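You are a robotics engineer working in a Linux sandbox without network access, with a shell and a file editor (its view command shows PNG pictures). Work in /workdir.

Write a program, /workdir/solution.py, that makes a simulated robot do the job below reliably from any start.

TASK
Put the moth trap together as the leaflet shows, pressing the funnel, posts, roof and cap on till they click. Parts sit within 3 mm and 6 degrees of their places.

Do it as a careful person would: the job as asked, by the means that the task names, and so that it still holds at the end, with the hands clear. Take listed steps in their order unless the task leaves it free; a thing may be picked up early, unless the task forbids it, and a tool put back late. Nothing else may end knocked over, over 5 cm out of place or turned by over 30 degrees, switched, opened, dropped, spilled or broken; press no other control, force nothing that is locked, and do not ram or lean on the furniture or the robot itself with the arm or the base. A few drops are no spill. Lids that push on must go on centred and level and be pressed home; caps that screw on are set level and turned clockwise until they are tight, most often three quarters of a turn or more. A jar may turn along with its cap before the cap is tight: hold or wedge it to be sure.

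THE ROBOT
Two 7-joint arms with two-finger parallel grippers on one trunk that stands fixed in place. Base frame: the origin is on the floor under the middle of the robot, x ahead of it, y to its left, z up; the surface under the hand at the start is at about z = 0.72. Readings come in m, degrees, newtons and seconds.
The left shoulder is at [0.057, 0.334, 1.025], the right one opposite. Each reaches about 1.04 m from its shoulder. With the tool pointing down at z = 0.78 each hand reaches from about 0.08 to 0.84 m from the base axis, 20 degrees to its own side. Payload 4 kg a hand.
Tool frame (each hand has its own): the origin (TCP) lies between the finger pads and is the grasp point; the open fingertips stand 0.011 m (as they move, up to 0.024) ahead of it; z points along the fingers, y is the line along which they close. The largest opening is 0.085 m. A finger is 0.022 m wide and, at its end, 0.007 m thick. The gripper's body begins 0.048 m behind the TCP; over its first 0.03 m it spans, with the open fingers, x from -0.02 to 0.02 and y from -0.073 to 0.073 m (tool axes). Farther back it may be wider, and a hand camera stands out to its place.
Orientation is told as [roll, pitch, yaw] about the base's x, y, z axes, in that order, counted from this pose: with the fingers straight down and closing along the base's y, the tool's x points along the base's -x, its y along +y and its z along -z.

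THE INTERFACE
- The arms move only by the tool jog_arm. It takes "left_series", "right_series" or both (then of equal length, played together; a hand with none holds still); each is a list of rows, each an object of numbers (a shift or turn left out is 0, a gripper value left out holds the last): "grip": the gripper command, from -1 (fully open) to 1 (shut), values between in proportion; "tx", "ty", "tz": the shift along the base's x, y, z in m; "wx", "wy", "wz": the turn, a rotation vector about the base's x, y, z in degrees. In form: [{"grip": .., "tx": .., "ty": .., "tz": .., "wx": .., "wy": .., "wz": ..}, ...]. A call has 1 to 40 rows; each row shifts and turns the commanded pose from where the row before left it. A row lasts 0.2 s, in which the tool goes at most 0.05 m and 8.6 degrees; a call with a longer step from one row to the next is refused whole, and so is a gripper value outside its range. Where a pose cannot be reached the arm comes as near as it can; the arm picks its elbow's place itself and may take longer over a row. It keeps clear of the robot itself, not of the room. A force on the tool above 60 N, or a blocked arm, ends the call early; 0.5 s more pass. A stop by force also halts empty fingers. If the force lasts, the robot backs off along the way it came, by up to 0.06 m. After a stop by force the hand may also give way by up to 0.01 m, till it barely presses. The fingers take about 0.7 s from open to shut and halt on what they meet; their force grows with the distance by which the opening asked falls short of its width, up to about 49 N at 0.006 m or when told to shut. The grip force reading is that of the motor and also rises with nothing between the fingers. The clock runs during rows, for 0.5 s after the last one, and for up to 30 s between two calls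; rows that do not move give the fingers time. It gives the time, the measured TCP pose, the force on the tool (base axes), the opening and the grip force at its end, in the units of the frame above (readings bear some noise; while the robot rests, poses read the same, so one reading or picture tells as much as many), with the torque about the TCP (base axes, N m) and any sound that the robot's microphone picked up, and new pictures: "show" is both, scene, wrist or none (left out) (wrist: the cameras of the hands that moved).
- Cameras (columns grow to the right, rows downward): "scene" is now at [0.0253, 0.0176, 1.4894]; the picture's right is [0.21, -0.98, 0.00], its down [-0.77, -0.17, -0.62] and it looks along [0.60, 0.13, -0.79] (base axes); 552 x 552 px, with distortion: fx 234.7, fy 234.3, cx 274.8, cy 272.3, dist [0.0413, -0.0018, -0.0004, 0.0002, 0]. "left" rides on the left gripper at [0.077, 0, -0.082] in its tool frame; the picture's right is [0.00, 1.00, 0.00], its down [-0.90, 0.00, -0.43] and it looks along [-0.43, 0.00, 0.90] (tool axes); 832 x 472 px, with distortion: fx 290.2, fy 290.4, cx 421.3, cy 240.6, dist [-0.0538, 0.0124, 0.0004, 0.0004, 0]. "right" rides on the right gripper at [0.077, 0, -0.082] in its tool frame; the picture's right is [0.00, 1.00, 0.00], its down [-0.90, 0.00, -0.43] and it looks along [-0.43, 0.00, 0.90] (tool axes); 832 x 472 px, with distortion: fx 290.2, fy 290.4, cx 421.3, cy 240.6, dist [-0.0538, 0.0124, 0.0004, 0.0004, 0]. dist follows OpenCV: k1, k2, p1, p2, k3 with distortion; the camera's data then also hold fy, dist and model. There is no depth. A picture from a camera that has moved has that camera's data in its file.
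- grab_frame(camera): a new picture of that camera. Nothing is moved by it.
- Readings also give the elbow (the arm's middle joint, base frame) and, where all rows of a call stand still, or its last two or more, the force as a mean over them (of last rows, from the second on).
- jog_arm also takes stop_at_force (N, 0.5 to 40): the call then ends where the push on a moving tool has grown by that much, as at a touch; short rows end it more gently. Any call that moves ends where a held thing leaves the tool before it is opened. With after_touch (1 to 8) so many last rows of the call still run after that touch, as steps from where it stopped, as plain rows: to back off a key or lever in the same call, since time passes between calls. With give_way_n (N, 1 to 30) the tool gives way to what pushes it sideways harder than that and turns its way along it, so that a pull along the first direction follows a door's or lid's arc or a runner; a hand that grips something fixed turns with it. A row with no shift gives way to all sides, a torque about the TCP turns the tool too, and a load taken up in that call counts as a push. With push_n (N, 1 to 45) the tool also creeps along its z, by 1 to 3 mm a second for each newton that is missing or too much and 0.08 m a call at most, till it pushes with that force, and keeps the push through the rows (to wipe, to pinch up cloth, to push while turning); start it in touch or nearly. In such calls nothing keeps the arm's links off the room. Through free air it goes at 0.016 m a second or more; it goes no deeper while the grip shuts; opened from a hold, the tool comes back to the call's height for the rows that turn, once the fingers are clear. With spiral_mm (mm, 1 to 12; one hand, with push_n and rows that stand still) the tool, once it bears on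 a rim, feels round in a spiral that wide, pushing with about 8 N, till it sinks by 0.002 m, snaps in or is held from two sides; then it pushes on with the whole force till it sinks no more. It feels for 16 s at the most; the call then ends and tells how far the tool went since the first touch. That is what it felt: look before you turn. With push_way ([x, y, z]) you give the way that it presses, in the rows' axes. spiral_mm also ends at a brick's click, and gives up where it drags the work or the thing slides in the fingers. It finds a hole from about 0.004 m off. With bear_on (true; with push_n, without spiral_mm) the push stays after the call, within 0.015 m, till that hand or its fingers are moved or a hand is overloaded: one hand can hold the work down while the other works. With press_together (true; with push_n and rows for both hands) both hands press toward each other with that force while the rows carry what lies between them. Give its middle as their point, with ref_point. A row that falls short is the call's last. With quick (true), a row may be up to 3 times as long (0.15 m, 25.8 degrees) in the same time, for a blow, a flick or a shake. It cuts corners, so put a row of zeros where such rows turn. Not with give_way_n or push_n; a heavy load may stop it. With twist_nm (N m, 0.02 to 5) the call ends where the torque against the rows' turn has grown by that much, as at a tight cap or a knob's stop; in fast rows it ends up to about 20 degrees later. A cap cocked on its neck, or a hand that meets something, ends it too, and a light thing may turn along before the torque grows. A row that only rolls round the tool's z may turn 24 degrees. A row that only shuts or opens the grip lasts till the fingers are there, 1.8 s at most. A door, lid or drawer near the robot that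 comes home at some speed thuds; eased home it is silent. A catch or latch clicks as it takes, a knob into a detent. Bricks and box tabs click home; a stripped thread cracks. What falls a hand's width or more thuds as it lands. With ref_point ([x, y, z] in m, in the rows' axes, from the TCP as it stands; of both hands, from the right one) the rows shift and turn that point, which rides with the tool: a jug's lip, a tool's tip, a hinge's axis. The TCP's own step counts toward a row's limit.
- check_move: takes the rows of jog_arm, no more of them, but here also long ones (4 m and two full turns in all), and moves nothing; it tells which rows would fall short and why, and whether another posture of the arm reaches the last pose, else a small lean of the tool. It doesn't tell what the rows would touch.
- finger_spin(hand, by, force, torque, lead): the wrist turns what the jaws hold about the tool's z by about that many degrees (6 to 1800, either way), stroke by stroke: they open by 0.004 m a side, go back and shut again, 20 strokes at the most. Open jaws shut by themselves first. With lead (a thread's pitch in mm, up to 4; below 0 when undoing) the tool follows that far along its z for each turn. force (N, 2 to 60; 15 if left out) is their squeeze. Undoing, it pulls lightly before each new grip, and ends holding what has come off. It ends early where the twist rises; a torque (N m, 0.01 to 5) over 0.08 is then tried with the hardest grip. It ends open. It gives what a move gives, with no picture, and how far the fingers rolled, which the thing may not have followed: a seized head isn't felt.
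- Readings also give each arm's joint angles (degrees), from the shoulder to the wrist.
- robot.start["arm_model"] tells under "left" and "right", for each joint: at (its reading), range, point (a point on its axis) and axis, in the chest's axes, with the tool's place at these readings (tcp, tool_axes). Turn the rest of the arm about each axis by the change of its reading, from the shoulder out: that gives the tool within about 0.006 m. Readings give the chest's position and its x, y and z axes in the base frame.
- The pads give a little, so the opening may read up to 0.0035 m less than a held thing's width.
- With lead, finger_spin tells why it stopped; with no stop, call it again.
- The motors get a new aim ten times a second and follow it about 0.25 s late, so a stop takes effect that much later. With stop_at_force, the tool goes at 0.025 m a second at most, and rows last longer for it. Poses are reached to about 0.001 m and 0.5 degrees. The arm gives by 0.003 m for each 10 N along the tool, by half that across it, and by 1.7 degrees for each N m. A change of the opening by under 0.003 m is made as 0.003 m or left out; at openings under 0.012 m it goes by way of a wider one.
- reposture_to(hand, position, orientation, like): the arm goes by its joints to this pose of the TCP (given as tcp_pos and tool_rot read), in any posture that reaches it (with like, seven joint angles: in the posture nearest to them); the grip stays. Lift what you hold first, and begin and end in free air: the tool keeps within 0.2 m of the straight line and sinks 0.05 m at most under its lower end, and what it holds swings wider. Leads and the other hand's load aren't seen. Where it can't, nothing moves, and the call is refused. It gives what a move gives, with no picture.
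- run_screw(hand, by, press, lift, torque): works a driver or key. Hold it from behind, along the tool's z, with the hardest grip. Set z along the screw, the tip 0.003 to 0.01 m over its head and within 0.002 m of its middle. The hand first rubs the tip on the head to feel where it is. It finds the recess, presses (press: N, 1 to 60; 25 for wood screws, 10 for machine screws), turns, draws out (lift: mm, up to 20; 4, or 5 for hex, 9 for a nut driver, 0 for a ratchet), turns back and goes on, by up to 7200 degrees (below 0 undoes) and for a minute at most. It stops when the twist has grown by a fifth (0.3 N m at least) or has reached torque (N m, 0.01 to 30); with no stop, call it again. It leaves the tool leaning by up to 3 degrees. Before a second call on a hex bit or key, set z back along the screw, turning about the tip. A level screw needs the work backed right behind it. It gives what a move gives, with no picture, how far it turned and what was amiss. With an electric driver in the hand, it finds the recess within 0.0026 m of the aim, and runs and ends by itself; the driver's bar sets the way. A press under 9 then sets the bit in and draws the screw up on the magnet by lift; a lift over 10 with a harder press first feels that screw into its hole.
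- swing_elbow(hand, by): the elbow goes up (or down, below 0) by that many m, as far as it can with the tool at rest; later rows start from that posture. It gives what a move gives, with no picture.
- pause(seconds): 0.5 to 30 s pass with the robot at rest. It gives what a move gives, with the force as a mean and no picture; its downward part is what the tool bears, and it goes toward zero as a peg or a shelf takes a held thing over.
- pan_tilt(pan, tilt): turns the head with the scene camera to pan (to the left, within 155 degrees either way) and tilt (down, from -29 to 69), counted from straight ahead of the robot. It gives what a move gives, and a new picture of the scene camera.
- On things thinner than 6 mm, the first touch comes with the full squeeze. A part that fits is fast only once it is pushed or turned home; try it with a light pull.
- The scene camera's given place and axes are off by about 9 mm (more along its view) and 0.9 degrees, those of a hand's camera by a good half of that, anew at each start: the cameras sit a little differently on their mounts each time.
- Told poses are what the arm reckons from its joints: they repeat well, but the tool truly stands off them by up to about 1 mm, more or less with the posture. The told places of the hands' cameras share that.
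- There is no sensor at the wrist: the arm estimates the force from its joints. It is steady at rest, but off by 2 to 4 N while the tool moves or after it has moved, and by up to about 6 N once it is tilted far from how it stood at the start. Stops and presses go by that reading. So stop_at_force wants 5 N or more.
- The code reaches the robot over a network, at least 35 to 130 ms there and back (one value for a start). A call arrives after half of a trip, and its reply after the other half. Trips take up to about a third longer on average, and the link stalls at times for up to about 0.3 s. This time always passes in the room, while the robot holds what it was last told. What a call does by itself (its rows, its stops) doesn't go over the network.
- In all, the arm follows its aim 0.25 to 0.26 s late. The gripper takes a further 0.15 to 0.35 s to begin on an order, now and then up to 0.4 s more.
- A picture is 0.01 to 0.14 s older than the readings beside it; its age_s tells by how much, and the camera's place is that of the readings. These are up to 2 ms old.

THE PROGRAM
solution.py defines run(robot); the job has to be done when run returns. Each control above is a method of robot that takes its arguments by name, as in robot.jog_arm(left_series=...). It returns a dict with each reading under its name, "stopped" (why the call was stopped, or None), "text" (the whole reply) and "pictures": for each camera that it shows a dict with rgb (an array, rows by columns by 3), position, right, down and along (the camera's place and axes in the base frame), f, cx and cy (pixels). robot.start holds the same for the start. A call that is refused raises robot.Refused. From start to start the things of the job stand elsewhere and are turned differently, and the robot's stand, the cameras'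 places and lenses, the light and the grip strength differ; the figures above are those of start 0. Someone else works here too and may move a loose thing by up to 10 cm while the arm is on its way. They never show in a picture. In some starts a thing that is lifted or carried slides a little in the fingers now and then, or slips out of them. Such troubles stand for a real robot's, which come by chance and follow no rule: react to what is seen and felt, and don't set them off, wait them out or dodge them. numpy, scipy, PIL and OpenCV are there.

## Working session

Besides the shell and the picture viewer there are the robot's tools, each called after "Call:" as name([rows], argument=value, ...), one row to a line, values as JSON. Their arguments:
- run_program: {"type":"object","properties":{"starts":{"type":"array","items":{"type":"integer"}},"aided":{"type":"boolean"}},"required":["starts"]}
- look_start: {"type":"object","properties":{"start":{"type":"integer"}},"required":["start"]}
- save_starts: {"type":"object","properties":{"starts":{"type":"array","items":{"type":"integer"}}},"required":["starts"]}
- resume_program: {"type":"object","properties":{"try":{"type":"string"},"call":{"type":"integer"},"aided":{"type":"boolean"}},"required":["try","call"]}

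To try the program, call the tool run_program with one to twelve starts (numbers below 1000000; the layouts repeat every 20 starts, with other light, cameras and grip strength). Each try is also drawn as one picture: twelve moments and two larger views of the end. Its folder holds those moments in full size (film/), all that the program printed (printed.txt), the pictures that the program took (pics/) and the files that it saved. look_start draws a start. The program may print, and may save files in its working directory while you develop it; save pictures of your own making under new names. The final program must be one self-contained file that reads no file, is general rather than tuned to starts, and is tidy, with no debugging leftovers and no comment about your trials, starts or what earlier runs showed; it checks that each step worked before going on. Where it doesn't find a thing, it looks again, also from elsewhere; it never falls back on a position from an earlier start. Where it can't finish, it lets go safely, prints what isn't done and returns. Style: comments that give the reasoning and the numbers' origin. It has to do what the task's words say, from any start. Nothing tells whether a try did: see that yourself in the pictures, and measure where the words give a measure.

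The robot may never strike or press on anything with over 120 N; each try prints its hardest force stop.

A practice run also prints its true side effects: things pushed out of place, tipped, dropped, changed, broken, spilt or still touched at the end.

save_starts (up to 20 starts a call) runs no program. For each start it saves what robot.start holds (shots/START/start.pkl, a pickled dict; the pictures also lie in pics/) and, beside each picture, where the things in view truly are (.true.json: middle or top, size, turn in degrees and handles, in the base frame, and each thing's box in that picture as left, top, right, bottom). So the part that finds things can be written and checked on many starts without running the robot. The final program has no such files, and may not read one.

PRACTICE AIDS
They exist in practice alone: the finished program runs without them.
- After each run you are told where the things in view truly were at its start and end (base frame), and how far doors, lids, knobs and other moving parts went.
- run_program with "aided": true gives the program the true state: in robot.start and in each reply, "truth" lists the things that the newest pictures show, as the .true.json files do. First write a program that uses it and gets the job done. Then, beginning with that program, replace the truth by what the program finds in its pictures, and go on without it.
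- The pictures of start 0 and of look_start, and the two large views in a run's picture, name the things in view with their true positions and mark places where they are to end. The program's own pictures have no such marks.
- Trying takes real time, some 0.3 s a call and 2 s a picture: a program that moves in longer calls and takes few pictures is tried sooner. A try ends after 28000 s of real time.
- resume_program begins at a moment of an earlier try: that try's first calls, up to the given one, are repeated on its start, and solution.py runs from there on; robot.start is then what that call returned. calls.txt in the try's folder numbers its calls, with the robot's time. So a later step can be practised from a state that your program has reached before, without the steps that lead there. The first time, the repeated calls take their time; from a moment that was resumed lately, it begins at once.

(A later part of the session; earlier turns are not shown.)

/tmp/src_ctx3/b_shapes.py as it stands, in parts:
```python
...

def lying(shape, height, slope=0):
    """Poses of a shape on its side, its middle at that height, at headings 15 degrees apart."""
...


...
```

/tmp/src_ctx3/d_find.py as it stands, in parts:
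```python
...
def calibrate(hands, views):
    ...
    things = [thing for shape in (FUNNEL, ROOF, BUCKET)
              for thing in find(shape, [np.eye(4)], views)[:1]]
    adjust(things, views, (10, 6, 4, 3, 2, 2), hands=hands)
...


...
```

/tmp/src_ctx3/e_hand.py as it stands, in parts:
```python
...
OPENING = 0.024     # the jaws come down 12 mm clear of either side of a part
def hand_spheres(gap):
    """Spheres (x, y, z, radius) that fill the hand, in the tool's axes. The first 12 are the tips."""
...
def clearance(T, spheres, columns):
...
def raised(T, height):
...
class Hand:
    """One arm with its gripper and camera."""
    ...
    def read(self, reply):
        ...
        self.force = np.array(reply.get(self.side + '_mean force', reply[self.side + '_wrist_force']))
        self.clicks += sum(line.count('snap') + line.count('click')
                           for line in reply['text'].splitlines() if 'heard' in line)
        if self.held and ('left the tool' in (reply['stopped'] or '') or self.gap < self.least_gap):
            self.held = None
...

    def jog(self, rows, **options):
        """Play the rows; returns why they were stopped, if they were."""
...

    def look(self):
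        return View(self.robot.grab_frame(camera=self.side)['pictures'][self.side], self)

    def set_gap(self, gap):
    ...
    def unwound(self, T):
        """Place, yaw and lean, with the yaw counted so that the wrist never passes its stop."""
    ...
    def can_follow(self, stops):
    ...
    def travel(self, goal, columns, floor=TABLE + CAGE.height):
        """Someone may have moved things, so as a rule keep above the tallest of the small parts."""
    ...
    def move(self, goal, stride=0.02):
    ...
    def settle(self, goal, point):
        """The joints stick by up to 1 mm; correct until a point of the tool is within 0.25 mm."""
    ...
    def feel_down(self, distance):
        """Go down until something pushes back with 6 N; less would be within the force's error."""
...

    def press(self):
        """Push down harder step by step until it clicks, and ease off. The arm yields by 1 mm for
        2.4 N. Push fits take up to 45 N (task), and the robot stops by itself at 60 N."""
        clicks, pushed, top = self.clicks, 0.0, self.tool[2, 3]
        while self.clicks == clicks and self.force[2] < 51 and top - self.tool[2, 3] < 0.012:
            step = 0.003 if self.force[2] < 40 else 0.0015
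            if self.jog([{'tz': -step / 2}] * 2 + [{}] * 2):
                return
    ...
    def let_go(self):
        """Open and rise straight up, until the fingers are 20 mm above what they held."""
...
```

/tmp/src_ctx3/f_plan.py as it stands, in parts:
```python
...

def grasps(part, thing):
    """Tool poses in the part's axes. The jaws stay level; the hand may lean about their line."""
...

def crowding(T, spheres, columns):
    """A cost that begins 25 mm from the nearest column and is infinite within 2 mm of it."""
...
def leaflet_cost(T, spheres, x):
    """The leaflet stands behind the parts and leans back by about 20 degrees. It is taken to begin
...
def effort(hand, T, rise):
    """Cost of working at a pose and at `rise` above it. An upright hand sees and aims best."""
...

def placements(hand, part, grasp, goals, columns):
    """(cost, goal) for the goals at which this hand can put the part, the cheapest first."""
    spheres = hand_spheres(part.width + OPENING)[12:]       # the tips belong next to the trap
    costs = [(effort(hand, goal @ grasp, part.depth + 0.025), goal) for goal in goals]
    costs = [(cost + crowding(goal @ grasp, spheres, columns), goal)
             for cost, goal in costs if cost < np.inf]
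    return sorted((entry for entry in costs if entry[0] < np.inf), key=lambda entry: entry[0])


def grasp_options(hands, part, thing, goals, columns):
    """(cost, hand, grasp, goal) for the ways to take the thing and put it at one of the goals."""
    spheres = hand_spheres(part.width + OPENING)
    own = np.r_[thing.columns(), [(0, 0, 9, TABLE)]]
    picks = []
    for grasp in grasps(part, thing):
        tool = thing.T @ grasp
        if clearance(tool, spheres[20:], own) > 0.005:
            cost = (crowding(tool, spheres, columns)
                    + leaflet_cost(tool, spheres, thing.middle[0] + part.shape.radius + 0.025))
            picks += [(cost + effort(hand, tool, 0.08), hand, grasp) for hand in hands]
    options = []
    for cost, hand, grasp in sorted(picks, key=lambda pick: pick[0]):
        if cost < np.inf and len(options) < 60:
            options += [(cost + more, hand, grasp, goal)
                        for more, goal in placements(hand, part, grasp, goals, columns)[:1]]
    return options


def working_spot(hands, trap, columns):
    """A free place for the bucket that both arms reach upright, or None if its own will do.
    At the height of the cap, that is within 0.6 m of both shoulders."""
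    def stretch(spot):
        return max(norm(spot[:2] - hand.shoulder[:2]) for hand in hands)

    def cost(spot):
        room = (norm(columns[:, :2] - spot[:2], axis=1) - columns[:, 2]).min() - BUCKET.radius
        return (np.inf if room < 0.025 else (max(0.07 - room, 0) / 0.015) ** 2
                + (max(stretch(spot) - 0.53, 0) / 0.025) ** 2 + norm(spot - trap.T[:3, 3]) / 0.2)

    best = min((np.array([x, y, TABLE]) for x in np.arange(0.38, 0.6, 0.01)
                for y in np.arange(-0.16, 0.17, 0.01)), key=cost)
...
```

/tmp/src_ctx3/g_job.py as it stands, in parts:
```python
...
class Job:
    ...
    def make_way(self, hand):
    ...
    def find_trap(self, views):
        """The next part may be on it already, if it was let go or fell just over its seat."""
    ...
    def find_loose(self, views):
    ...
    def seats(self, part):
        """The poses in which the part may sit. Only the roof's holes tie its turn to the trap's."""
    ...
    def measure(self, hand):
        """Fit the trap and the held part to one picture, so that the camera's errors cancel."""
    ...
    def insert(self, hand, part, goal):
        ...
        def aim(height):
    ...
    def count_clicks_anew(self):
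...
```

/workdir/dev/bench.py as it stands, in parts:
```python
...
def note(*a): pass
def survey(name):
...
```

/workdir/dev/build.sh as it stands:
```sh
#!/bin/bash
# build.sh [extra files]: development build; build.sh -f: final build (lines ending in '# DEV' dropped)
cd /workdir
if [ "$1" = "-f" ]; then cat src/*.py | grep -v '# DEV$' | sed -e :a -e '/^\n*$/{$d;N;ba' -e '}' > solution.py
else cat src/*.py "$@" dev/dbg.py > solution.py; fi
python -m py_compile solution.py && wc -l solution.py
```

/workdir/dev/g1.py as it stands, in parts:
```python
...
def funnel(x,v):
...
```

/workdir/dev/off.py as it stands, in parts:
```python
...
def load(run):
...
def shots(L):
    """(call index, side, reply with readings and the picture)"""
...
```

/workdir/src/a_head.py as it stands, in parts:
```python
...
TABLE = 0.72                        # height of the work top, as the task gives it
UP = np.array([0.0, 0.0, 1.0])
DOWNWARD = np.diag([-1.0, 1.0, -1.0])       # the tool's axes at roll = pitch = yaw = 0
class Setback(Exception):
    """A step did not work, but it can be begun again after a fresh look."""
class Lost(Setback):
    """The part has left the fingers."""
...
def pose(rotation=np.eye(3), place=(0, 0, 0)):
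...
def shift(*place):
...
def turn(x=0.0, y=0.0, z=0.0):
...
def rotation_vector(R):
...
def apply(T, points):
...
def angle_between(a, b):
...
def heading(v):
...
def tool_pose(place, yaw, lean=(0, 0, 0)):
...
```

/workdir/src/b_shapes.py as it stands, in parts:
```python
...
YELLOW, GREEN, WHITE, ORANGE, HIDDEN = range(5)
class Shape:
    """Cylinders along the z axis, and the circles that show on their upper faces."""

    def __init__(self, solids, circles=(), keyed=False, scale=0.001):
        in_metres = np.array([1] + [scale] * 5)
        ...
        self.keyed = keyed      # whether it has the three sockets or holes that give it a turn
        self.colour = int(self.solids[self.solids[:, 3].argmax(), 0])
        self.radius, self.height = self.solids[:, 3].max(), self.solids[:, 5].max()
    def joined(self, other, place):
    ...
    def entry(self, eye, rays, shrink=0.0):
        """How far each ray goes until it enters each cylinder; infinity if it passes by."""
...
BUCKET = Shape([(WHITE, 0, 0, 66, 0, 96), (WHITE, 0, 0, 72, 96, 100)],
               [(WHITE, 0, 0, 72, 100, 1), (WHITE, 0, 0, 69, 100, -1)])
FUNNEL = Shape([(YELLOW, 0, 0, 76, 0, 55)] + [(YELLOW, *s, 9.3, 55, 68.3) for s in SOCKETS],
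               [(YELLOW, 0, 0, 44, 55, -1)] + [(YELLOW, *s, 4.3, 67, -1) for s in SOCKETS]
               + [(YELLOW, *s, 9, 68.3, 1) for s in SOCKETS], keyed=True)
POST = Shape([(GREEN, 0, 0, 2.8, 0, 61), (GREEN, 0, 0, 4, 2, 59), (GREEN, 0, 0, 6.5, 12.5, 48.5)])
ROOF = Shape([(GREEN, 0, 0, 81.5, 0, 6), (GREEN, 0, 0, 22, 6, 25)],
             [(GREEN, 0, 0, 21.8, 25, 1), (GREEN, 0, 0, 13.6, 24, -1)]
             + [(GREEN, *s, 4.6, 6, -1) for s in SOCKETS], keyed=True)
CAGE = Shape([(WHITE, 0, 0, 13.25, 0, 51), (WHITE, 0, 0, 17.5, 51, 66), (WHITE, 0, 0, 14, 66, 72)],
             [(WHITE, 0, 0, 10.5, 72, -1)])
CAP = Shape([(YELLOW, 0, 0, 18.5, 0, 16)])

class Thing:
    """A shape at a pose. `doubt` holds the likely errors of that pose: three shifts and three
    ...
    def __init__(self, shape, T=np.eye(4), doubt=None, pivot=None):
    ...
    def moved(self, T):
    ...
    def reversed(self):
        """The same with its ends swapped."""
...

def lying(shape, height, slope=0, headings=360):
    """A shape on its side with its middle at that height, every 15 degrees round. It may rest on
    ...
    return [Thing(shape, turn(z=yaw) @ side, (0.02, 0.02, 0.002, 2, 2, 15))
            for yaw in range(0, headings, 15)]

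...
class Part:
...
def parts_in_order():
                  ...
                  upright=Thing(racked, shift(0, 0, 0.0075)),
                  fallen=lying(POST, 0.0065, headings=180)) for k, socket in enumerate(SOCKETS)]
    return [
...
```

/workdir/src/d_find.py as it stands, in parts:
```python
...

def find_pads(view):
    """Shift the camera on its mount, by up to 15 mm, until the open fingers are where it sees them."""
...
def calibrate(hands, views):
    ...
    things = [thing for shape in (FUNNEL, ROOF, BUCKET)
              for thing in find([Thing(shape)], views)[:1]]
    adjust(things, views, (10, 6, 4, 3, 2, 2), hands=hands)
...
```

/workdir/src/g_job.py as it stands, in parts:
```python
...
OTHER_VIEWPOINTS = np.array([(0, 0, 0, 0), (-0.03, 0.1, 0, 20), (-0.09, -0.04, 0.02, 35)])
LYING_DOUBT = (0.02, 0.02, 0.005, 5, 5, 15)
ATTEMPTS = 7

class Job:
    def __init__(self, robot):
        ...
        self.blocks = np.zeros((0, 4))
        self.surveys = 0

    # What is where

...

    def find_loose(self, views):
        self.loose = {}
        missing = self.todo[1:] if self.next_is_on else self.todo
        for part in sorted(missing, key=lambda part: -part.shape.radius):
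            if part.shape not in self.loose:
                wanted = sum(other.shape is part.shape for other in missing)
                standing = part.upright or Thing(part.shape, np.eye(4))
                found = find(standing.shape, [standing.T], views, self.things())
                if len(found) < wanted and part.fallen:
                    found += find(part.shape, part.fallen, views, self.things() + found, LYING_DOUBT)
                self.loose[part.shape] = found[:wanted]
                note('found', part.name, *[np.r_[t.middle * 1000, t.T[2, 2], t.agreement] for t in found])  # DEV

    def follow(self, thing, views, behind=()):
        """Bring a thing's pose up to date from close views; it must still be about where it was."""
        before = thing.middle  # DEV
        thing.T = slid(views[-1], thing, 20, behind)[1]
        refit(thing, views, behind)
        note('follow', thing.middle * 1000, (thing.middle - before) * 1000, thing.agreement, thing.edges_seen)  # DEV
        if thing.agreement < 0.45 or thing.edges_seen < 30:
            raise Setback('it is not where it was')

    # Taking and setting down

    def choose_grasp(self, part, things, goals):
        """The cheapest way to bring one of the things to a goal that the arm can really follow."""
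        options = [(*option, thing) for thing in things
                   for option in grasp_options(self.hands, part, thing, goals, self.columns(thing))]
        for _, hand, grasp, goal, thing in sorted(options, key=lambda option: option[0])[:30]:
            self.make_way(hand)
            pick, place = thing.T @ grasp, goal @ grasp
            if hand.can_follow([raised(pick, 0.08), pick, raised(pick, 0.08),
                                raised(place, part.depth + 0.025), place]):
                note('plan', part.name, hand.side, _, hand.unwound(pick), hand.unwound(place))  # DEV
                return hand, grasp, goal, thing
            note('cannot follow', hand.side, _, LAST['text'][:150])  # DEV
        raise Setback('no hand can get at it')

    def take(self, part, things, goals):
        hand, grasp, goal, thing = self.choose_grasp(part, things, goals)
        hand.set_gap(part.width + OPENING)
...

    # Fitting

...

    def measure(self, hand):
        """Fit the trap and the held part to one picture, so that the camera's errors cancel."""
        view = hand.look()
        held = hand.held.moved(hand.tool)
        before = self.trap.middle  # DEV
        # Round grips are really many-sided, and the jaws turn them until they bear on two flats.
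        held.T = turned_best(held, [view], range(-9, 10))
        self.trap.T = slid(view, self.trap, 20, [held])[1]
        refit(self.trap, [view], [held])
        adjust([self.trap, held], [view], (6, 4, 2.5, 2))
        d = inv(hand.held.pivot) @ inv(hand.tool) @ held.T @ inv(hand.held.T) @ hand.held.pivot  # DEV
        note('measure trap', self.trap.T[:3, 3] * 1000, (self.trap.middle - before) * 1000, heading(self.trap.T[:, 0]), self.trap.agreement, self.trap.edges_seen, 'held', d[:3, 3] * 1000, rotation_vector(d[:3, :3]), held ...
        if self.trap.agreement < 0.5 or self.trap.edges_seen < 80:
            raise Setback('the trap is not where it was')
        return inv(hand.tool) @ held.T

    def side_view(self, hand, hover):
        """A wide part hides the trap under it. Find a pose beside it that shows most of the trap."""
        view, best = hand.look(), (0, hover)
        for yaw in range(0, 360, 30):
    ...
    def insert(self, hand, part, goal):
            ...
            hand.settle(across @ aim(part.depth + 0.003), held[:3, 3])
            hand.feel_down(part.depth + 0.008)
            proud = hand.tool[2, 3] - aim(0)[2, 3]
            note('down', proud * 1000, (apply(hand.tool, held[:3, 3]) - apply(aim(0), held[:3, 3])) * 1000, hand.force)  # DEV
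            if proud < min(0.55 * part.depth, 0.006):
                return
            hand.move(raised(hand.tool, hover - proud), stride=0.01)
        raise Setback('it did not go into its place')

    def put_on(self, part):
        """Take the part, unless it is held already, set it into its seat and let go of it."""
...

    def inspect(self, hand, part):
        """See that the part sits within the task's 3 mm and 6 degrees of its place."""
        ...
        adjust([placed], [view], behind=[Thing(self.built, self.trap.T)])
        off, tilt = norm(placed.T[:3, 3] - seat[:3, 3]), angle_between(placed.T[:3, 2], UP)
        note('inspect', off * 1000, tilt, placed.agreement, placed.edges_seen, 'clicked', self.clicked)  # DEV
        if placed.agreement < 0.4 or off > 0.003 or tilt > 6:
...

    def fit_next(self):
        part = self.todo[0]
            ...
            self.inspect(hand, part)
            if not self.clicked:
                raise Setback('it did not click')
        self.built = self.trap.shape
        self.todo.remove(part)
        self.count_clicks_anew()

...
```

```bash
cd /workdir && python - <<'E'
def sub(f,a,b,n=1):
    s=open('src/'+f).read(); assert s.count(a)>=1,(f,a); assert n==0 or s.count(a)==n,(f,a,s.count(a)); open('src/'+f,'w').write(s.replace(a,b))

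sub('b_shapes.py',"def __init__(self, solids, circles=(), keyed=False, scale=0.001):","def __init__(self, solids, circles=(), keyed=False, two_way=False, scale=0.001):")
sub('b_shapes.py',"""        self.colour = int(""","""        self.two_way = two_way  # whether it has the same outline with its ends swapped
        self.colour = int(""")
sub('b_shapes.py',"(GREEN, 0, 0, 6.5, 12.5, 48.5)])","(GREEN, 0, 0, 6.5, 12.5, 48.5)],\n             two_way=True)")
sub('b_shapes.py',"CAP = Shape([(YELLOW, 0, 0, 18.5, 0, 16)])","CAP = Shape([(YELLOW, 0, 0, 18.5, 0, 16)], two_way=True)")
sub('b_shapes.py',"def lying(shape, height, slope=0, headings=360):","def lying(shape, height, slope=0):")
sub('b_shapes.py',"for yaw in range(0, headings, 15)]","for yaw in range(0, 180 if shape.two_way else 360, 15)]")
sub('b_shapes.py',", headings=180)",")",2)

# ---------------- hand
sub('e_hand.py',"""        self.clicks += sum(line.count('snap') + line.count('click')
                           for line in reply['text'].splitlines() if 'heard' in line)
""","""        self.listen(reply)
""")
sub('e_hand.py',"""    def jog(self, rows, **options):""","""    def listen(self, reply):
        self.clicks += sum(line.count('snap') + line.count('click')
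                           for line in reply['text'].splitlines() if 'heard' in line)
        return reply

    def jog(self, rows, **options):""")
sub('e_hand.py',"""        return View(self.robot.grab_frame(camera=self.side)['pictures'][self.side], self)""","""        return View(self.listen(self.robot.grab_frame(camera=self.side))['pictures'][self.side], self)""")
sub('e_hand.py',"""    def press(self):
        \"\"\"Push down harder step by step until it clicks, and ease off. The arm yields by 1 mm for
        2.4 N. Push fits take up to 45 N (task), and the robot stops by itself at 60 N.\"\"\"
        clicks, pushed, top = self.clicks, 0.0, self.tool[2, 3]
        while self.clicks == clicks and self.force[2] < 51 and top - self.tool[2, 3] < 0.012:
""","""    def press(self):
        \"\"\"Push down harder step by step until it clicks, and ease off. The arm yields by 1 mm for
        2.4 N. Push fits take up to 45 N (task), and the robot stops by itself at 60 N. A hand that
        sinks by 6 mm bears on nothing firm, or slides along what it holds.\"\"\"
        clicks, pushed, top = self.clicks, 0.0, self.tool[2, 3]
        while self.clicks == clicks and self.force[2] < 51 and top - self.tool[2, 3] < 0.006:
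""")

# ---------------- plan
s=open('src/f_plan.py').read()
i=s.index('def grasps'); j=s.index('def crowding')
s=s[:i]+'''TILTS = (0, 12, -12, 22, -22, 33, -33, 45, -45, 57, -57, 68, -68, 78, -78, 90, -90)


@dataclass
class Plan:
    """A way to bring a thing to a goal. `grasp` is the tool's pose in the thing's axes."""
    cost: float
    part: Part
    thing: Thing
    hand: Hand
    grasp: np.ndarray
    goal: np.ndarray


def workable(tool):
    """The jaws stay level, and the hand leans about their line by 60 degrees at most."""
    return abs(tool[2, 1]) < 0.2 and tool[2, 2] < -0.5


def grasps(part, thing):
    """Tool poses in the part's axes, with the grip 11 mm behind the fingertips if there is room."""
    tip = fingertip(part.width)
    corners = [(0.011, 0, tip), (-0.011, 0, tip)]
    ground = max(thing.middle[2] - part.shape.radius, TABLE) if thing.lies else TABLE
    for grip, tilt in itertools.product(part.grips, TILTS):
        grasp = grip @ turn(y=tilt) @ pose(DOWNWARD) @ shift(0, 0, 0.011 - tip)
        tool = thing.T @ raised(grasp, max(part.floor - apply(grasp, corners)[:, 2].min(), 0))
        if workable(tool):
            lowest = apply(tool, corners)[:, 2].min()
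            yield inv(thing.T) @ raised(tool, max(ground + 0.0018 - lowest, 0))


'''+s[j:]
i=s.index('def placements')
s=s[:i]+'''def placements(hand, part, grasp, goals, columns):
    """(cost, goal) for the goals at which this hand can put the part, the cheapest first."""
    spheres = hand_spheres(part.width + OPENING)[20:]       # the fingers belong next to the seat
    columns = np.r_[columns, TABLE_TOP]
    costs = [(effort(hand, tool, part.depth + 0.025), tool, goal)
             for goal in goals if workable(tool := goal @ grasp)]
    costs = [(cost + crowding(tool, spheres, columns) + leaflet_cost(tool, spheres, goal[0, 3]), goal)
             for cost, tool, goal in costs if cost < np.inf]
    return sorted((entry for entry in costs if entry[0] < np.inf), key=lambda entry: entry[0])


def plans(hands, part, thing, goals, columns):
    """The ways to take the thing and put it at one of the goals, from the easiest 60 grasps."""
    spheres = hand_spheres(part.width + OPENING)
    own = np.r_[thing.columns(), TABLE_TOP]
    picks = []
    for grasp in grasps(part, thing):
        tool = thing.T @ grasp
        if clearance(tool, spheres[20:], own) > 0.005:
            cost = (crowding(tool, spheres, columns)
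                    + leaflet_cost(tool, spheres, thing.middle[0] + part.shape.radius + 0.025))
            picks += [(cost + effort(hand, tool, 0.08), hand, grasp) for hand in hands]
    found = []
    for cost, hand, grasp in sorted(picks, key=lambda pick: pick[0]):
        if cost < np.inf and len(found) < 60:
            found += [Plan(cost + more, part, thing, hand, grasp, goal)
                      for more, goal in placements(hand, part, grasp, goals, columns)[:1]]
    return found


def room_at(spot, columns):
    return (norm(columns[:, :2] - spot[:2], axis=1) - columns[:, 2]).min()


def spots(x_range, y_range):
    return [np.array([x, y, TABLE]) for x in np.arange(*x_range, 0.01) for y in np.arange(*y_range, 0.01)]


def open_spots(columns):
    """The most open places to the right of, before and to the left of the robot, with room for
    the longest part to lie in."""
    best = [max(spots((0.4, 0.62), (y - 0.12, y + 0.12)), key=lambda spot: room_at(spot, columns))
            for y in (-0.24, 0, 0.24)]
    return [spot for spot in best if room_at(spot, columns) > 0.05]


def working_spot(hands, trap, columns):
    """A free place for the bucket that both arms reach upright, or None if its own will do.
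    At the height of the cap, that is within 0.6 m of both shoulders."""
    def stretch(spot):
        return max(norm(spot[:2] - hand.shoulder[:2]) for hand in hands)

    def cost(spot):
        room = room_at(spot, columns) - BUCKET.radius
        return (np.inf if room < 0.025 else (max(0.07 - room, 0) / 0.015) ** 2
                + (max(stretch(spot) - 0.53, 0) / 0.025) ** 2 + norm(spot - here) / 0.2)

    here = trap.T[:3, 3]
    best = min(spots((0.38, 0.6), (-0.16, 0.17)), key=cost)
    return best if stretch(here) > 0.6 and cost(best) < cost(here) - 1 else None

'''
s=s.replace("TILTS = (","TABLE_TOP = [(0, 0, 9, TABLE)]      # as a column\nTILTS = (")
open('src/f_plan.py','w').write(s)

# ---------------- job
sub('g_job.py',"""LYING_DOUBT = (0.02, 0.02, 0.005, 5, 5, 15)
ATTEMPTS = 7""","""ATTEMPTS = 8""")
sub('g_job.py',"""        self.surveys = 0
""","""        self.surveys = 0
        self.may_be_upside_down = False
""")
sub('g_job.py',"find(shape, [np.eye(4)], views)[:1]","find([Thing(shape)], views)[:1]")
s=open('src/g_job.py').read()
i=s.index('    def find_loose'); j=s.index('    # Fitting')
s=s[:i]+'''    def find_loose(self, views):
        earlier, self.loose = self.loose, {}
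        missing = self.todo[1:] if self.next_is_on else self.todo
        for part in sorted(missing, key=lambda part: -part.shape.radius):
            if part.shape not in self.loose:
                wanted = sum(other.shape is part.shape for other in missing)
                found = find([part.upright or Thing(part.shape)], views, self.things())
                if part.fallen and sum(thing.merit > 0.45 for thing in found) < wanted:
                    found = distinct(found + find(part.fallen, views, self.things()))
                self.loose[part.shape] = [same_way_round(thing, earlier.get(part.shape, []))
                                          for thing in found[:wanted]]
                note('found', part.name, *[np.r_[t.middle * 1000, t.T[2, 2], t.agreement, t.merit] for t in found])  # DEV

    def follow(self, thing, views, behind=()):
        """Bring a thing's pose up to date from close views; it must still be about where it was."""
        before = thing.middle  # DEV
        thing.T = slid(views[-1], thing, 20, behind)[1].T
        refit(thing, views, behind)
        note('follow', thing.middle * 1000, (thing.middle - before) * 1000, thing.agreement, thing.edges_seen)  # DEV
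        if thing.agreement < 0.45 or thing.edges_seen < 30:
            raise Setback('it is not where it was')

    # Taking and setting down

    def plans(self, part, things, goals):
        return [plan for thing in things
                for plan in plans(self.hands, part, thing, goals, self.columns(thing))]

    def choose(self, options):
        """The cheapest plan that the arm can really follow."""
        for plan in sorted(options, key=lambda plan: plan.cost)[:30]:
            self.make_way(plan.hand)
            pick, place = plan.thing.T @ plan.grasp, plan.goal @ plan.grasp
            if plan.hand.can_follow([raised(pick, 0.08), pick, raised(pick, 0.08),
                                     raised(place, plan.part.depth + 0.025), place]):
                note('plan', plan.part.name, plan.hand.side, plan.cost, plan.hand.unwound(pick), plan.hand.unwound(place))  # DEV
                return plan
            note('cannot follow', plan.hand.side, plan.cost, LAST['text'][:150])  # DEV

    def take(self, plan):
        if plan is None:
            raise Setback('no hand can get at it')
        part, thing, hand, grasp = plan.part, plan.thing, plan.hand, plan.grasp
        hand.set_gap(part.width + OPENING)
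        lowest = apply(thing.T @ grasp, hand_spheres(part.width)[:12, :3])[:, 2].min()
        clear = thing.columns()[:, 3].max() + 0.01 - lowest
        self.travel(hand, raised(thing.T @ grasp, 0.08))
        views = [hand.look()]
        self.follow(thing, views, self.things(thing))
        hand.move(raised(thing.T @ grasp, clear))
        views.append(hand.look())
        self.follow(thing, views, self.things(thing))
        tool = thing.T @ grasp
        hand.settle(raised(tool, clear), (0, 0, 0))
        hand.feel_down(hand.tool[2, 3] - tool[2, 3])
        if hand.tool[2, 3] > tool[2, 3] + 0.003:
            raise Setback('the fingers met something on their way down')
        hand.set_gap(0)
        note('gripped', hand.gap * 1000, (hand.tool[:3, 3] - tool[:3, 3]) * 1000)  # DEV
        if abs(hand.gap - part.width) > 0.0035:
            hand.set_gap(part.width + OPENING)
            raise Setback('the fingers did not close on it properly')
        # The jaws have centred it and lined it up. Only the arm's miss along them is left, and
        # that is known better than a picture of a small part could tell it.
        miss = inv(hand.tool) @ tool
        held = shift(*miss[:3, 3] * (1, 0, 1)) @ turn(y=rotation_vector(miss[:3, :3])[1]) @ inv(grasp)
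        grip = min((apply(held, grip[:3, 3]) for grip in part.grips), key=norm)
        pivot = shift(*grip) @ turn(y=np.degrees(np.arctan2(-held[0, 2], -held[2, 2])))
        hand.held = Thing(part.shape, held, (0.0004, 0.0004, 0.002, 0.5, 0.4, 1.5), pivot)
        hand.least_gap, hand.taken_at = hand.gap - 0.003, hand.tool
        if thing is self.trap:
            self.trap = None
        else:
            self.loose[part.shape].remove(thing)
        return hand

    def set_down(self, hand, tool, **options):
        self.travel(hand, raised(tool, 0.02), **options)
        hand.feel_down(0.025)
        hand.let_go()

    def bring_bucket_near(self):
        spot = working_spot(self.hands, self.trap, self.columns(self.trap))
        if spot is not None:
            goals = [shift(*spot) @ turn(z=yaw) for yaw in range(0, 360, 20)]
            plan = self.choose(self.plans(self.bucket, [self.trap], goals))
            hand = self.take(plan)
            self.set_down(hand, plan.goal @ inv(hand.held.T), floor=TABLE)
            self.trap = Thing(BUCKET, plan.goal)
            self.follow(self.trap, [hand.look()])

    def lay_out(self, part, thing, upside_down=False):
        """Lay a small part on its side in the open, so that a hand can take it from there to its
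        seat. Taken with a lean and set down with the opposite one, it makes a quarter turn."""
        def cost(lain):
            return min((plan.cost for plan in self.plans(part, [lain], self.seats(part))), default=99)

        def turned_over(lain):
            return lain.reversed() if upside_down else lain

        ways = [part.fallen[0].moved(shift(*spot) @ turn(z=yaw))
                for spot in open_spots(self.columns(thing)) for yaw in range(0, 360, 30)]
        goals = [turned_over(lain).T @ turn(z=roll)
                 for lain in sorted(ways, key=cost)[:8] for roll in range(0, 360, 15)]
        plan = self.choose(self.plans(part, [thing], goals)) or self.choose(
            self.plans(part.by_its_ends(), [thing], goals) if thing.lies else [])
        hand = self.take(plan)
        self.set_down(hand, plan.goal @ inv(hand.held.T))
        self.loose[part.shape].append(turned_over(Thing(part.shape, plan.goal, part.fallen[0].doubt)))

'''+s[j:]
i=s.index('    def measure'); j=s.index('    def side_view')
s=s[:i]+'''    def measure(self, hand):
        """Fit the trap and the held part to one picture, so that the camera's errors cancel."""
        view = hand.look()
        held = hand.held.moved(hand.tool)
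        before = self.trap.middle  # DEV
        held.T = searched(held, [view], SLIDE, np.arange(-4, 13) / 1000)
        if held.shape.keyed:
            # Round grips are really many-sided; the jaws turn them until they bear on two flats.
            held.T = searched(held, [view], TURN, range(-12, 13))
        self.trap.T = slid(view, self.trap, 20, [held])[1].T
        refit(self.trap, [view], [held])
        adjust([self.trap, held], [view], (6, 4, 2.5, 2))
        d = inv(hand.held.pivot) @ inv(hand.tool) @ held.T @ inv(hand.held.T) @ hand.held.pivot  # DEV
        note('measure trap', self.trap.T[:3, 3] * 1000, (self.trap.middle - before) * 1000, heading(self.trap.T[:, 0]), self.trap.agreement, self.trap.edges_seen, 'held', d[:3, 3] * 1000, rotation_vector(d[:3, :3]), held.agreement, held.edges_seen)  # DEV
        if self.trap.agreement < 0.5 or self.trap.edges_seen < 80:
            raise Setback('the trap is not where it was')
        return inv(hand.tool) @ held.T

'''+s[j:]
s=s.replace('''            hand.feel_down(part.depth + 0.008)
            proud = hand.tool[2, 3] - aim(0)[2, 3]
''','''            touched = hand.feel_down(part.depth + 0.01)
            proud = hand.tool[2, 3] - aim(0)[2, 3]
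''').replace('''            if proud < min(0.55 * part.depth, 0.006):
                return
            hand.move(raised(hand.tool, hover - proud), stride=0.01)
''','''            if touched and proud < min(0.55 * part.depth, 0.006):
                return
            hand.move(raised(hand.tool, hover - proud), stride=0.01)
        hand.held.doubt *= 4        # it may have turned in the fingers: let the pictures decide
''')
i=s.index('    def put_on'); j=s.index('    def inspect')
s=s[:i]+'''    def pick_up(self, part):
        """Take the part in a grasp that suits its seat, by way of another if none does yet."""
        things = self.loose.get(part.shape)
        if not things:
            raise Setback('it is not to be seen')
        plan = self.choose(self.plans(part, things, self.seats(part)))
        if plan is None and things[-1].lies:
            self.lay_out(part, things[-1])
            plan = self.choose(self.plans(part, things, self.seats(part)))
        hand = self.take(plan)
        self.may_be_upside_down = plan.thing.lies and part.shape is POST
        return hand, plan.goal

    def put_on(self, part):
        """Take the part, unless it is held already, set it into its seat and let go of it."""
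        if hand := self.holder:
            options = placements(hand, part, inv(hand.held.T), self.seats(part), self.columns())
            if not options:
                raise Setback('the hand cannot reach its place')
            goal = options[0][1]
        else:
            hand, goal = self.pick_up(part)
        self.count_clicks_anew()
        self.insert(hand, part, goal)
        if part.shape is FUNNEL:
            # From now on the sockets tell the trap's turn. Pressed at its boss, the funnel would tip.
            self.trap.T = shift(*self.trap.T[:3, 3]) @ turn(z=heading(hand.tool @ hand.held.T[:, 0]))
        elif part.clicks and not self.clicked and angle_between(hand.tool[:3, 2], -UP) < 25:
            hand.press()        # a hand that leans more would give way sideways
        hand.let_go()
        self.trap.shape = self.built.joined(part.shape, part.seat)
        return hand

    def go_over(self, part):
        """Hold a hand 20 mm over the part in the trap, its fingers set for pressing on it. Their
        six turns all pass between the funnel's bosses. If it has to lean, it presses near the
        low edge of its tips."""
        gap, height = part.face
        spot = apply(self.trap.T, part.seat) + UP * (height + 0.02)
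        tools = [tool_pose(spot, heading(self.trap.T[:, 0]) + yaw) @ turn(y=tilt)
                 @ shift(0.006 * np.sign(tilt), 0, -fingertip(gap))
                 for yaw in range(0, 360, 60) for tilt in TILTS[:7]]
        options = sorted(((effort(hand, tool, 0.03) + norm(hand.tool[:3, 3] - spot) / 0.3, hand, tool)
                          for hand in self.hands for tool in tools), key=lambda option: option[0])
        for _, hand, tool in options[:20]:
            self.make_way(hand)
            if hand.can_follow([raised(tool, 0.03), raised(tool, -0.03)]):
                self.travel(hand, raised(tool, 0.02))
                hand.set_gap(gap)
                self.follow(self.trap, [hand.look()])
                hand.move(shift(*apply(self.trap.T, part.seat)[:2] - spot[:2], 0) @ tool)
                return hand
        raise Setback('no hand can get over it')

'''+s[j:]
s=s.replace('''        off, tilt = norm(placed.T[:3, 3] - seat[:3, 3]), angle_between(placed.T[:3, 2], UP)
''','''        off = norm(placed.middle - Thing(part.shape, seat).middle)
        tilt = angle_between(placed.T[:3, 2], UP)
''')
s=s.replace('''            if not self.clicked:
                raise Setback('it did not click')
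''','''            if not self.clicked:
                if self.may_be_upside_down:
                    self.turn_over(part)
                raise Setback('it did not click')
''')
s=s.replace('''    def fit_next(self):''','''    def turn_over(self, part):
        """A post's ends look alike, but only one of them clicks into the funnel."""
        post = Thing(POST, self.trap.T @ shift(*part.seat))
        self.trap.shape = self.built
        self.loose[POST].append(post)
        self.lay_out(part, post, upside_down=True)

    def fit_next(self):''')
open('src/g_job.py','w').write(s)

sub('d_find.py','def find_pads','''def same_way_round(thing, earlier):
    """Pictures do not tell which way round a post or a cap lies, so keep what was known of it."""
    if thing.shape.two_way and thing.lies and any(
            old.lies and norm(old.middle - thing.middle) < 0.12 and old.T[:, 2] @ thing.T[:, 2] < 0
            for old in earlier):
        return thing.reversed()
    return thing


def find_pads''')
E
export OMP_NUM_THREADS=1 OPENBLAS_NUM_THREADS=1; dev/build.sh && sed -i "s/errs.append('%.1f%s(%.0f)'%(norm(d\[:2\]),\(.*\),t.agreement\*100))/errs.append('%.1f%s(%.0f,%.0f)'%(norm(d[:2]),\1,t.agreement*100,t.merit*100))/" dev/bench.py && python dev/bench.py 018 019 | sed 's/pads.*n=/n=/'
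```

```text
1472 solution.py
018:45 n=8 0.3(96,63) 0.4/-0.5°(92,52) 1.0/0.4°(94,62) 0.9(95,80) 1.8(88,58) 0.7(96,67) 0.6(91,64) 0.7(89,63) cpu 15
019:50 n=8 0.3(93,51) 1.4/-0.2°(91,49) 0.9/0.2°(95,54) 1.5(95,81) 2.4(82,52) 0.6(89,57) 0.6(97,52) 0.5(87,50) cpu 13
019:51 n=8 0.7(85,44) 0.5/0.3°(97,65) 0.6/0.1°(89,39) 1.2(96,75) 0.0(88,63) 0.2(93,59) 0.2(89,57) 0.5(90,55) cpu 13
019:52 n=8 0.7(96,60) 0.6/0.6°(92,50) 0.3/-0.3°(87,39) 0.6(93,75) 1.4(91,60) 1.0(86,52) 1.3(81,48) 2.0(90,42) cpu 17
019:53 n=8 0.6(97,68) 0.7/0.1°(97,55) 0.5/-0.3°(97,48) 1.1(90,72) 1.7(95,69) 0.3(96,69) 0.3(95,61) 0.8(96,58) cpu 14
019:54 n=8 0.9(92,59) 0.3/0.4°(96,73) 0.6/0.4°(92,54) 1.3(97,80) 1.0(85,62) 1.8(84,46) 1.9(90,36) 1.4(74,33) cpu 18
019:55 n=8 0.6(99,66) 1.1/0.1°(94,53) 0.7/0.0°(95,55) 0.5(95,75) 0.7(90,56) 1.0(82,54) 1.0(84,53) 0.4(82,48) cpu 13
019:56 n=8 0.5(96,55) 1.0/0.2°(93,55) 0.7/0.4°(95,54) 0.9(93,76) 0.9(84,58) 0.2(93,71) 0.7(90,67) 0.3(93,66) cpu 14
019:57 n=8 0.6(96,56) 0.7/-0.1°(92,60) 0.4/-0.1°(94,54) 0.3(94,80) 0.6(86,63) 0.4(95,63) 0.6(89,53) 0.2(90,52) cpu 13
```

```bash
cd /workdir && export OMP_NUM_THREADS=1 OPENBLAS_NUM_THREADS=1; cat > dev/resurvey.py <<'E'
"""resurvey.py RUN:from:to:ndone ...: calibrate on the first survey, then find things in the views between these calls"""
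import sys
argv=sys.argv[1:]; sys.argv=['x']; __name__='z'
exec(open('/workdir/dev/bench.py').read())
def prepared(name):
    job,views,truth=survey(name); calibrate(job.hands,views); return job,load(name)
def views_of(job,L,a,b):
    V=[]
    for i,s,r in shots(L):
        if a<=i<=b:
            h=job.hands[s=='right']; h.read({**r,'stopped':None,'text':''}); v=View(r['pictures'][s],h); v.rgb=r['pictures'][s]['rgb']; V.append(v)
    return V
def note(*a): print(' '.join(str(np.round(x,2)) if isinstance(x,(float,np.ndarray,np.floating)) else str(x) for x in a))
cache={}
for a in argv:
    name,*n=a.split(':'); a,b,done=map(int,n)
    if name not in cache: cache[name]=prepared(name)
    job,L=cache[name]; job.bucket,*job.todo=parts_in_order(); job.built=BUCKET; job.trap=None; job.surveys=2
    for _ in range(done): p=job.todo.pop(0); job.built=job.built.joined(p.shape,p.seat)
    V=views_of(job,L,a,b); t=time.process_time()
    try: job.find_trap(V); job.find_loose(V)
    except Setback as e: print(e)
    print('--',len(V),'views, cpu %.0f'%(time.process_time()-t))
E
python dev/resurvey.py 019_start52:180:198:3 019_start52:200:218:3 019_start52:225:243:3 019_start52:265:283:3 | grep -v -e 'found roof' -e 'found cap' -e 'found lure'; grep -n -e SETB -e 'found post' runs/016_start46/notes.txt | cut -c1-100 | head -8
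```

```text
calibrate [0.83, 0.92, 0.96, 0.83, 0.82] [-2.19  1.47 -4.37  0.66 -0.43 -0.29] [ 1.93  2.51 -0.39 -0.36 -0.12  0.38]
found trap [389.37 -82.07 719.79] 15.16 0.76 next is on False
found post 3 [ 386.77 -185.02  725.48   -0.01    0.82    0.32]
-- 8 views, cpu 11
found trap [389.22 -82.18 720.14] 15.13 0.81 next is on False
found post 3 [ 387.6  -184.42  727.79    0.06    0.84    0.43]
-- 8 views, cpu 13
found trap [389.26 -82.4  719.98] 15.11 0.84 next is on False
found post 3 [ 387.21 -185.12  726.04    0.04    0.88    0.37]
-- 8 views, cpu 13
found trap [389.23 -82.16 720.06] 15.16 0.82 next is on False
found post 3 [ 387.26 -184.67  725.9     0.05    0.85    0.44]
-- 8 views, cpu 13
1:24 SETBACK bucket the large parts were not seen well enough
7:46 found post 1 [578.89 -87.65 758.16   1.     0.91] [ 588.04 -187.11  758.55    1.      0.89] [ 5
45:140 SETBACK post 2 it slipped out of the fingers
50:162 found post 2 [578.75 -87.46 758.05   1.     0.93] [ 448.94 -138.07  726.89    0.      0.87]
67:203 SETBACK post 3 no hand can get at it
72:225 found post 3 [ 448.93 -138.09  726.73    0.      0.86]
73:225 SETBACK post 3 no hand can get at it
78:247 found post 3 [ 448.67 -138.29  727.73   -0.01    0.88]
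```

```bash
cd /workdir && export OMP_NUM_THREADS=1 OPENBLAS_NUM_THREADS=1; python - <<'E'
s=open('src/g_job.py').read()
s=s.replace("if part.fallen and sum(thing.merit > 0.45 for thing in found) < wanted:","if part.fallen and (self.surveys > 1 or len(found) < wanted):")
open('src/g_job.py','w').write(s)
E
dev/build.sh
```

```text
1472 solution.py
```

Call:
run_program(starts=[52,46], aided=true)

```text
start 52: the program ran to its end; ended at 522 s after 316 calls; force stops 0; side effects: none; picture: runs/020_start52/film.png
truly, at the start (base frame, m): trap bucket middle [0.555, -0.086, 0.77], turned 32.0 degrees; lure cage middle [0.419, 0.316, 0.756], turned -82.0 degrees; trap funnel middle [0.445, 0.131, 0.754], turned -72.0 degrees; trap post middle [0.53, -0.267, 0.758], turned -113.0 degrees; trap post middle [0.51, -0.313, 0.758], turned -113.0 degrees; trap post middle [0.49, -0.359, 0.758], turned -113.0 degrees; trap roof middle [0.701, -0.399, 0.733], turned 4.0 degrees; cage cap middle [0.649, 0.312, 0.728], turned 75.0 degrees; post rack middle [0.51, -0.313, 0.73], turned -113.0 degrees; cage stand middle [0.54, 0.28, 0.733], turned -90.0 degrees
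truly, at the end (base frame, m): trap bucket middle [0.393, -0.089, 0.77], turned 33.0 degrees; lure cage middle [0.393, -0.089, 0.924], turned -128.0 degrees; trap funnel middle [0.393, -0.089, 0.845], turned -75.0 degrees; trap post middle [0.45, -0.073, 0.897], turned -100.0 degrees; trap post middle [0.352, -0.047, 0.897], turned -67.0 degrees; trap post middle [0.378, -0.146, 0.897], turned -68.0 degrees; trap roof middle [0.393, -0.089, 0.928], turned 45.0 degrees; cage cap middle [0.393, -0.089, 0.962], turned 29.0 degrees; post rack middle [0.51, -0.313, 0.73], turned -113.0 degrees; cage stand middle [0.54, 0.28, 0.733], turned -90.0 degrees
bucket: it slipped out of the fingers
funnel: the fingers did not close on it properly
The moth trap is put together.
calls 317 cpu 73

start 46: the program ran to its end; ended at 450 s after 273 calls; force stops 0; side effects: none; picture: runs/020_start46/film.png
truly, at the start (base frame, m): trap bucket middle [0.499, 0.044, 0.77], turned 96.0 degrees; lure cage middle [0.647, 0.3, 0.756], turned -156.0 degrees; trap funnel middle [0.424, 0.302, 0.754], turned 163.0 degrees; trap post middle [0.58, -0.086, 0.758], turned -85.0 degrees; trap post middle [0.584, -0.136, 0.758], turned -85.0 degrees; trap post middle [0.589, -0.186, 0.758], turned -85.0 degrees; trap roof middle [0.842, -0.191, 0.733], turned 177.0 degrees; cage cap middle [0.721, 0.388, 0.728], turned -26.0 degrees; post rack middle [0.584, -0.136, 0.73], turned -85.0 degrees; cage stand middle [0.54, 0.48, 0.733], turned -90.0 degrees
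truly, at the end (base frame, m): trap bucket middle [0.497, 0.044, 0.77], turned 96.0 degrees; lure cage middle [0.497, 0.044, 0.924], turned 175.0 degrees; trap funnel middle [0.497, 0.044, 0.845], turned 121.0 degrees; trap post middle [0.447, 0.014, 0.897], turned -27.0 degrees; trap post middle [0.496, 0.103, 0.897], turned -58.0 degrees; trap post middle [0.549, 0.015, 0.897], turned -74.0 degrees; trap roof middle [0.497, 0.044, 0.928], turned -119.0 degrees; cage cap middle [0.497, 0.044, 0.962], turned -25.0 degrees; cage stand middle [0.54, 0.48, 0.733], turned -90.0 degrees
post 1: it slipped out of the fingers
The moth trap is put together.
calls 274 cpu 48
```

```bash
cd /workdir && cat > dev/n.sh <<'E'
#!/bin/bash
# n.sh RUN from to: notes between two calls
awk -v a=${2:-0} -v b=${3:-99999} '$1>=a&&$1<=b' /workdir/runs/$1*/notes.txt | grep -v -E ' press |calibrate' | sed -E 's/measure trap/M/; s/ +/ /g; s/\[ /[/g; s/ \]/]/g' | cut -c1-190
E
chmod +x dev/n.sh; dev/n.sh 020_start52 29 110 | grep -v 'found [rclp]'; python dev/tr.py 020_start52 funnel 0 100;  python dev/tr.py 020_start52 bucket 30 70; echo; dev/n.sh 020_start46 60 135| grep -v 'found [rcl]';  python dev/tr.py 020_start46 'trap post' 60 130; grep -c ' down 1[0-9]\.' runs/020*/notes.txt
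```

```text
30 plan bucket left 0.31 [0.51 -0.03 0.82 39.96 -4.26 -3.6 0.] [0.33 -0.04 0.82 40. -4.37 -3.66 0.]
33 follow [555.37 -85.82 770.1] [-0.3 0.23 0.37] 0.92 199
35 follow [555.3 -85.87 770.18] [-0.08 -0.06 0.09] 0.9 364
42 gripped 4.2 [0.4 0.11 -0.32]
43 SETBACK bucket it slipped out of the fingers
62 found trap [393.11 -89.69 719.49] 0.05 0.93 next is on False
62 found funnel [445.33 130.94 754.18 1. 0.85 0.35]
64 plan funnel left 0.05 [0.4 0.17 0.8 47.69 0.04 0. -0.] [0.35 -0.05 0.89 45.05 -0.1 -0.11 0.]
67 follow [444.82 131.23 754.02] [-0.51 0.29 -0.16] 0.95 358
69 follow [445. 131.12 754.02] [0.18 -0.11 -0.01] 0.53 368
76 gripped 0.0 [0.23 -0.27 0.64]
77 SETBACK funnel the fingers did not close on it properly
97 found trap [393.39 -89.3 719.34] -0.03 0.95 next is on False
97 found funnel [396.27 172.37 754.41 1. 0.89 0.45]
99 plan funnel left 0.07 [0.35 0.21 0.8 46.24 0.09 -0.06 0.] [0.35 -0.05 0.89 44.97 0.07 -0.05 0.]
102 follow [396.4 172.89 754.05] [0.13 0.52 -0.36] 0.89 338
104 follow [396.13 172.91 753.89] [-0.26 0.02 -0.16] 0.9 623
6 [0.445, 0.131, 0.754] yaw -72.0 tilt 0
42 stopped in row 12 (left hand): the held thing left the tool; the commanded pose is now the measured one
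68 [0.396, 0.173, 0.754] yaw -74.0 tilt 0
42 stopped in row 12 (left hand): the held thing left the tool; the commanded pose is now the measured one
45 [0.393, -0.089, 0.77] yaw 33.0 tilt 0

69 follow [498.85 44.13 799.23] [-0.07 0.02 -1.29] 0.98 294
69 inspect 0.01 0.24 0.98 295 clicked True
71 plan post 1 right 2.32 [0.59 -0.19 0.78 -75.02 -0.05 0.02 0.] [0.55 0.01 0.92 -59.86 -0.11 0.17 0.]
74 follow [588.5 -186.93 757.89] [0.22 0.26 0.15] 0.79 49
76 follow [588.55 -186.84 757.74] [0.05 0.09 -0.15] 0.88 113
83 gripped 12.7 [-0.17 0.55 0.4]
84 SETBACK post 1 it slipped out of the fingers
105 found trap [499.17 43.11 719.52] -29.78 0.96 next is on False
105 found post 1 [588.42 -186.85 758.09 1. 0.96 0.66] [583.47 -137.21 757.97 1. 0.91 0.64] [578.65 -87.55 757.86 1. 0.96 0.63]
106 plan post 1 right 2.17 [0.59 -0.19 0.78 -75. -0.07 -0.03 0.] [0.55 0.01 0.92 -59.78 -0.02 -0. 0.]
109 follow [588.66 -186.85 757.91] [0.23 -0. -0.18] 0.76 47
111 follow [588.72 -186.81 757.71] [0.07 0.04 -0.19] 0.83 106
118 gripped 12.5 [-0.94 -0.48 0.53]
120 M [499.3 42.94 719.29] [0.14 -0.11 -0.71] -29.75 0.98 299 held [0.04 -0.07 0.07] [-0.45 0.11 -0.] 0.83 34
122 M [499.42 42.91 719.13] [0.11 -0. -0.87] -29.68 0.96 272 held [-0.24 -0.09 0.19] [-0.45 -0.36 0.02] 0.78 31
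128 down 0.03 [0.16 0.67 0.03] [1.5 -1.1 2.]
65 heard: snap
83 stopped in row 6 (right hand): the held thing left the tool; the commanded pose is now the measured one
119 [0.551, 0.015, 0.93] yaw -75.0 tilt 1
121 [0.551, 0.014, 0.919] yaw -74.0 tilt 0
runs/020_start46/notes.txt:0
runs/020_start52/notes.txt:0
```

```bash
cd /workdir
python - <<'E'
s=open('src/g_job.py').read()
i=s.index('    def follow'); j=s.index('    # Taking and setting')
s=s[:i]+'''    def follow(self, thing, view, behind=()):
        """Bring a thing's pose up to date from a close view; it must still be about where it was."""
        before = thing.middle  # DEV
        thing.T = slid(view, thing, 20, behind)[1].T
        refit(thing, [view], behind)
        note('follow', thing.middle * 1000, (thing.middle - before) * 1000, thing.agreement, thing.edges_seen)  # DEV
        if thing.agreement < 0.45 or thing.edges_seen < 25:
            raise Setback('it is not where it was')
        return view

'''+s[j:]
s=s.replace('''        views = [hand.look()]
        self.follow(thing, views, self.things(thing))
        hand.move(raised(thing.T @ grasp, clear))
        views.append(hand.look())
        self.follow(thing, views, self.things(thing))
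''','''        far = self.follow(thing, hand.look(), self.things(thing))
        hand.move(raised(thing.T @ grasp, clear))
        near = self.follow(thing, hand.look(), self.things(thing))
        adjust([thing], [far, near], behind=self.things(thing))
''').replace('[hand.look()])','hand.look())').replace('''        view = hand.look()
        self.follow(self.trap, [view])
''','''        view = self.follow(self.trap, hand.look())
''')
open('src/g_job.py','w').write(s)
E
cat > dev/x2.py <<'E'


# ---- development only: drop parts on purpose
import random as _random
DROP={'left':None}
_jog=Hand.jog
def _dropping_jog(self,rows,**options):
    if 'rng' not in DROP:
        DROP['rng']=_random.Random(int(abs(self.mount[0,3]*1e9+self.robot.start['left_tcp_pos'][0]*1e5))+SEED)
        DROP['left']={k:DROP['rng'].uniform(2,45) for k in DROP['rng'].sample(WHICH,COUNT)}
    name={id(BUCKET):'bucket',id(FUNNEL):'funnel',id(POST):'post',id(ROOF):'roof',id(CAGE):'cage',id(CAP):'cap'}[id(self.held.shape)] if self.held else None
    if name in DROP['left'] and not options and len(rows)>4 and 'tx' in rows[0]:
        k=int(DROP['left'][name]); DROP['left'][name]-=len(rows)
        if k<len(rows):
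            del DROP['left'][name]
            rows=[dict(r) for r in rows[:k+3]]; rows[max(k-1,0)]['grip']=float(1-2*(self.gap+.008)/.085)
            self.held=None; _jog(self,rows); note('DROPPED',name,self.tool[:3,3])
            raise Lost('dropped on purpose: '+name)
    return _jog(self,rows,**options)
Hand.jog=_dropping_jog
SEED=0; WHICH=['funnel','post','roof','cage','cap']; COUNT=2
E
sed -i "s/^SEED=.*/SEED=0; WHICH=['post']; COUNT=1/" dev/x2.py; dev/build.sh dev/x2.py
```

```text
1492 solution.py
```

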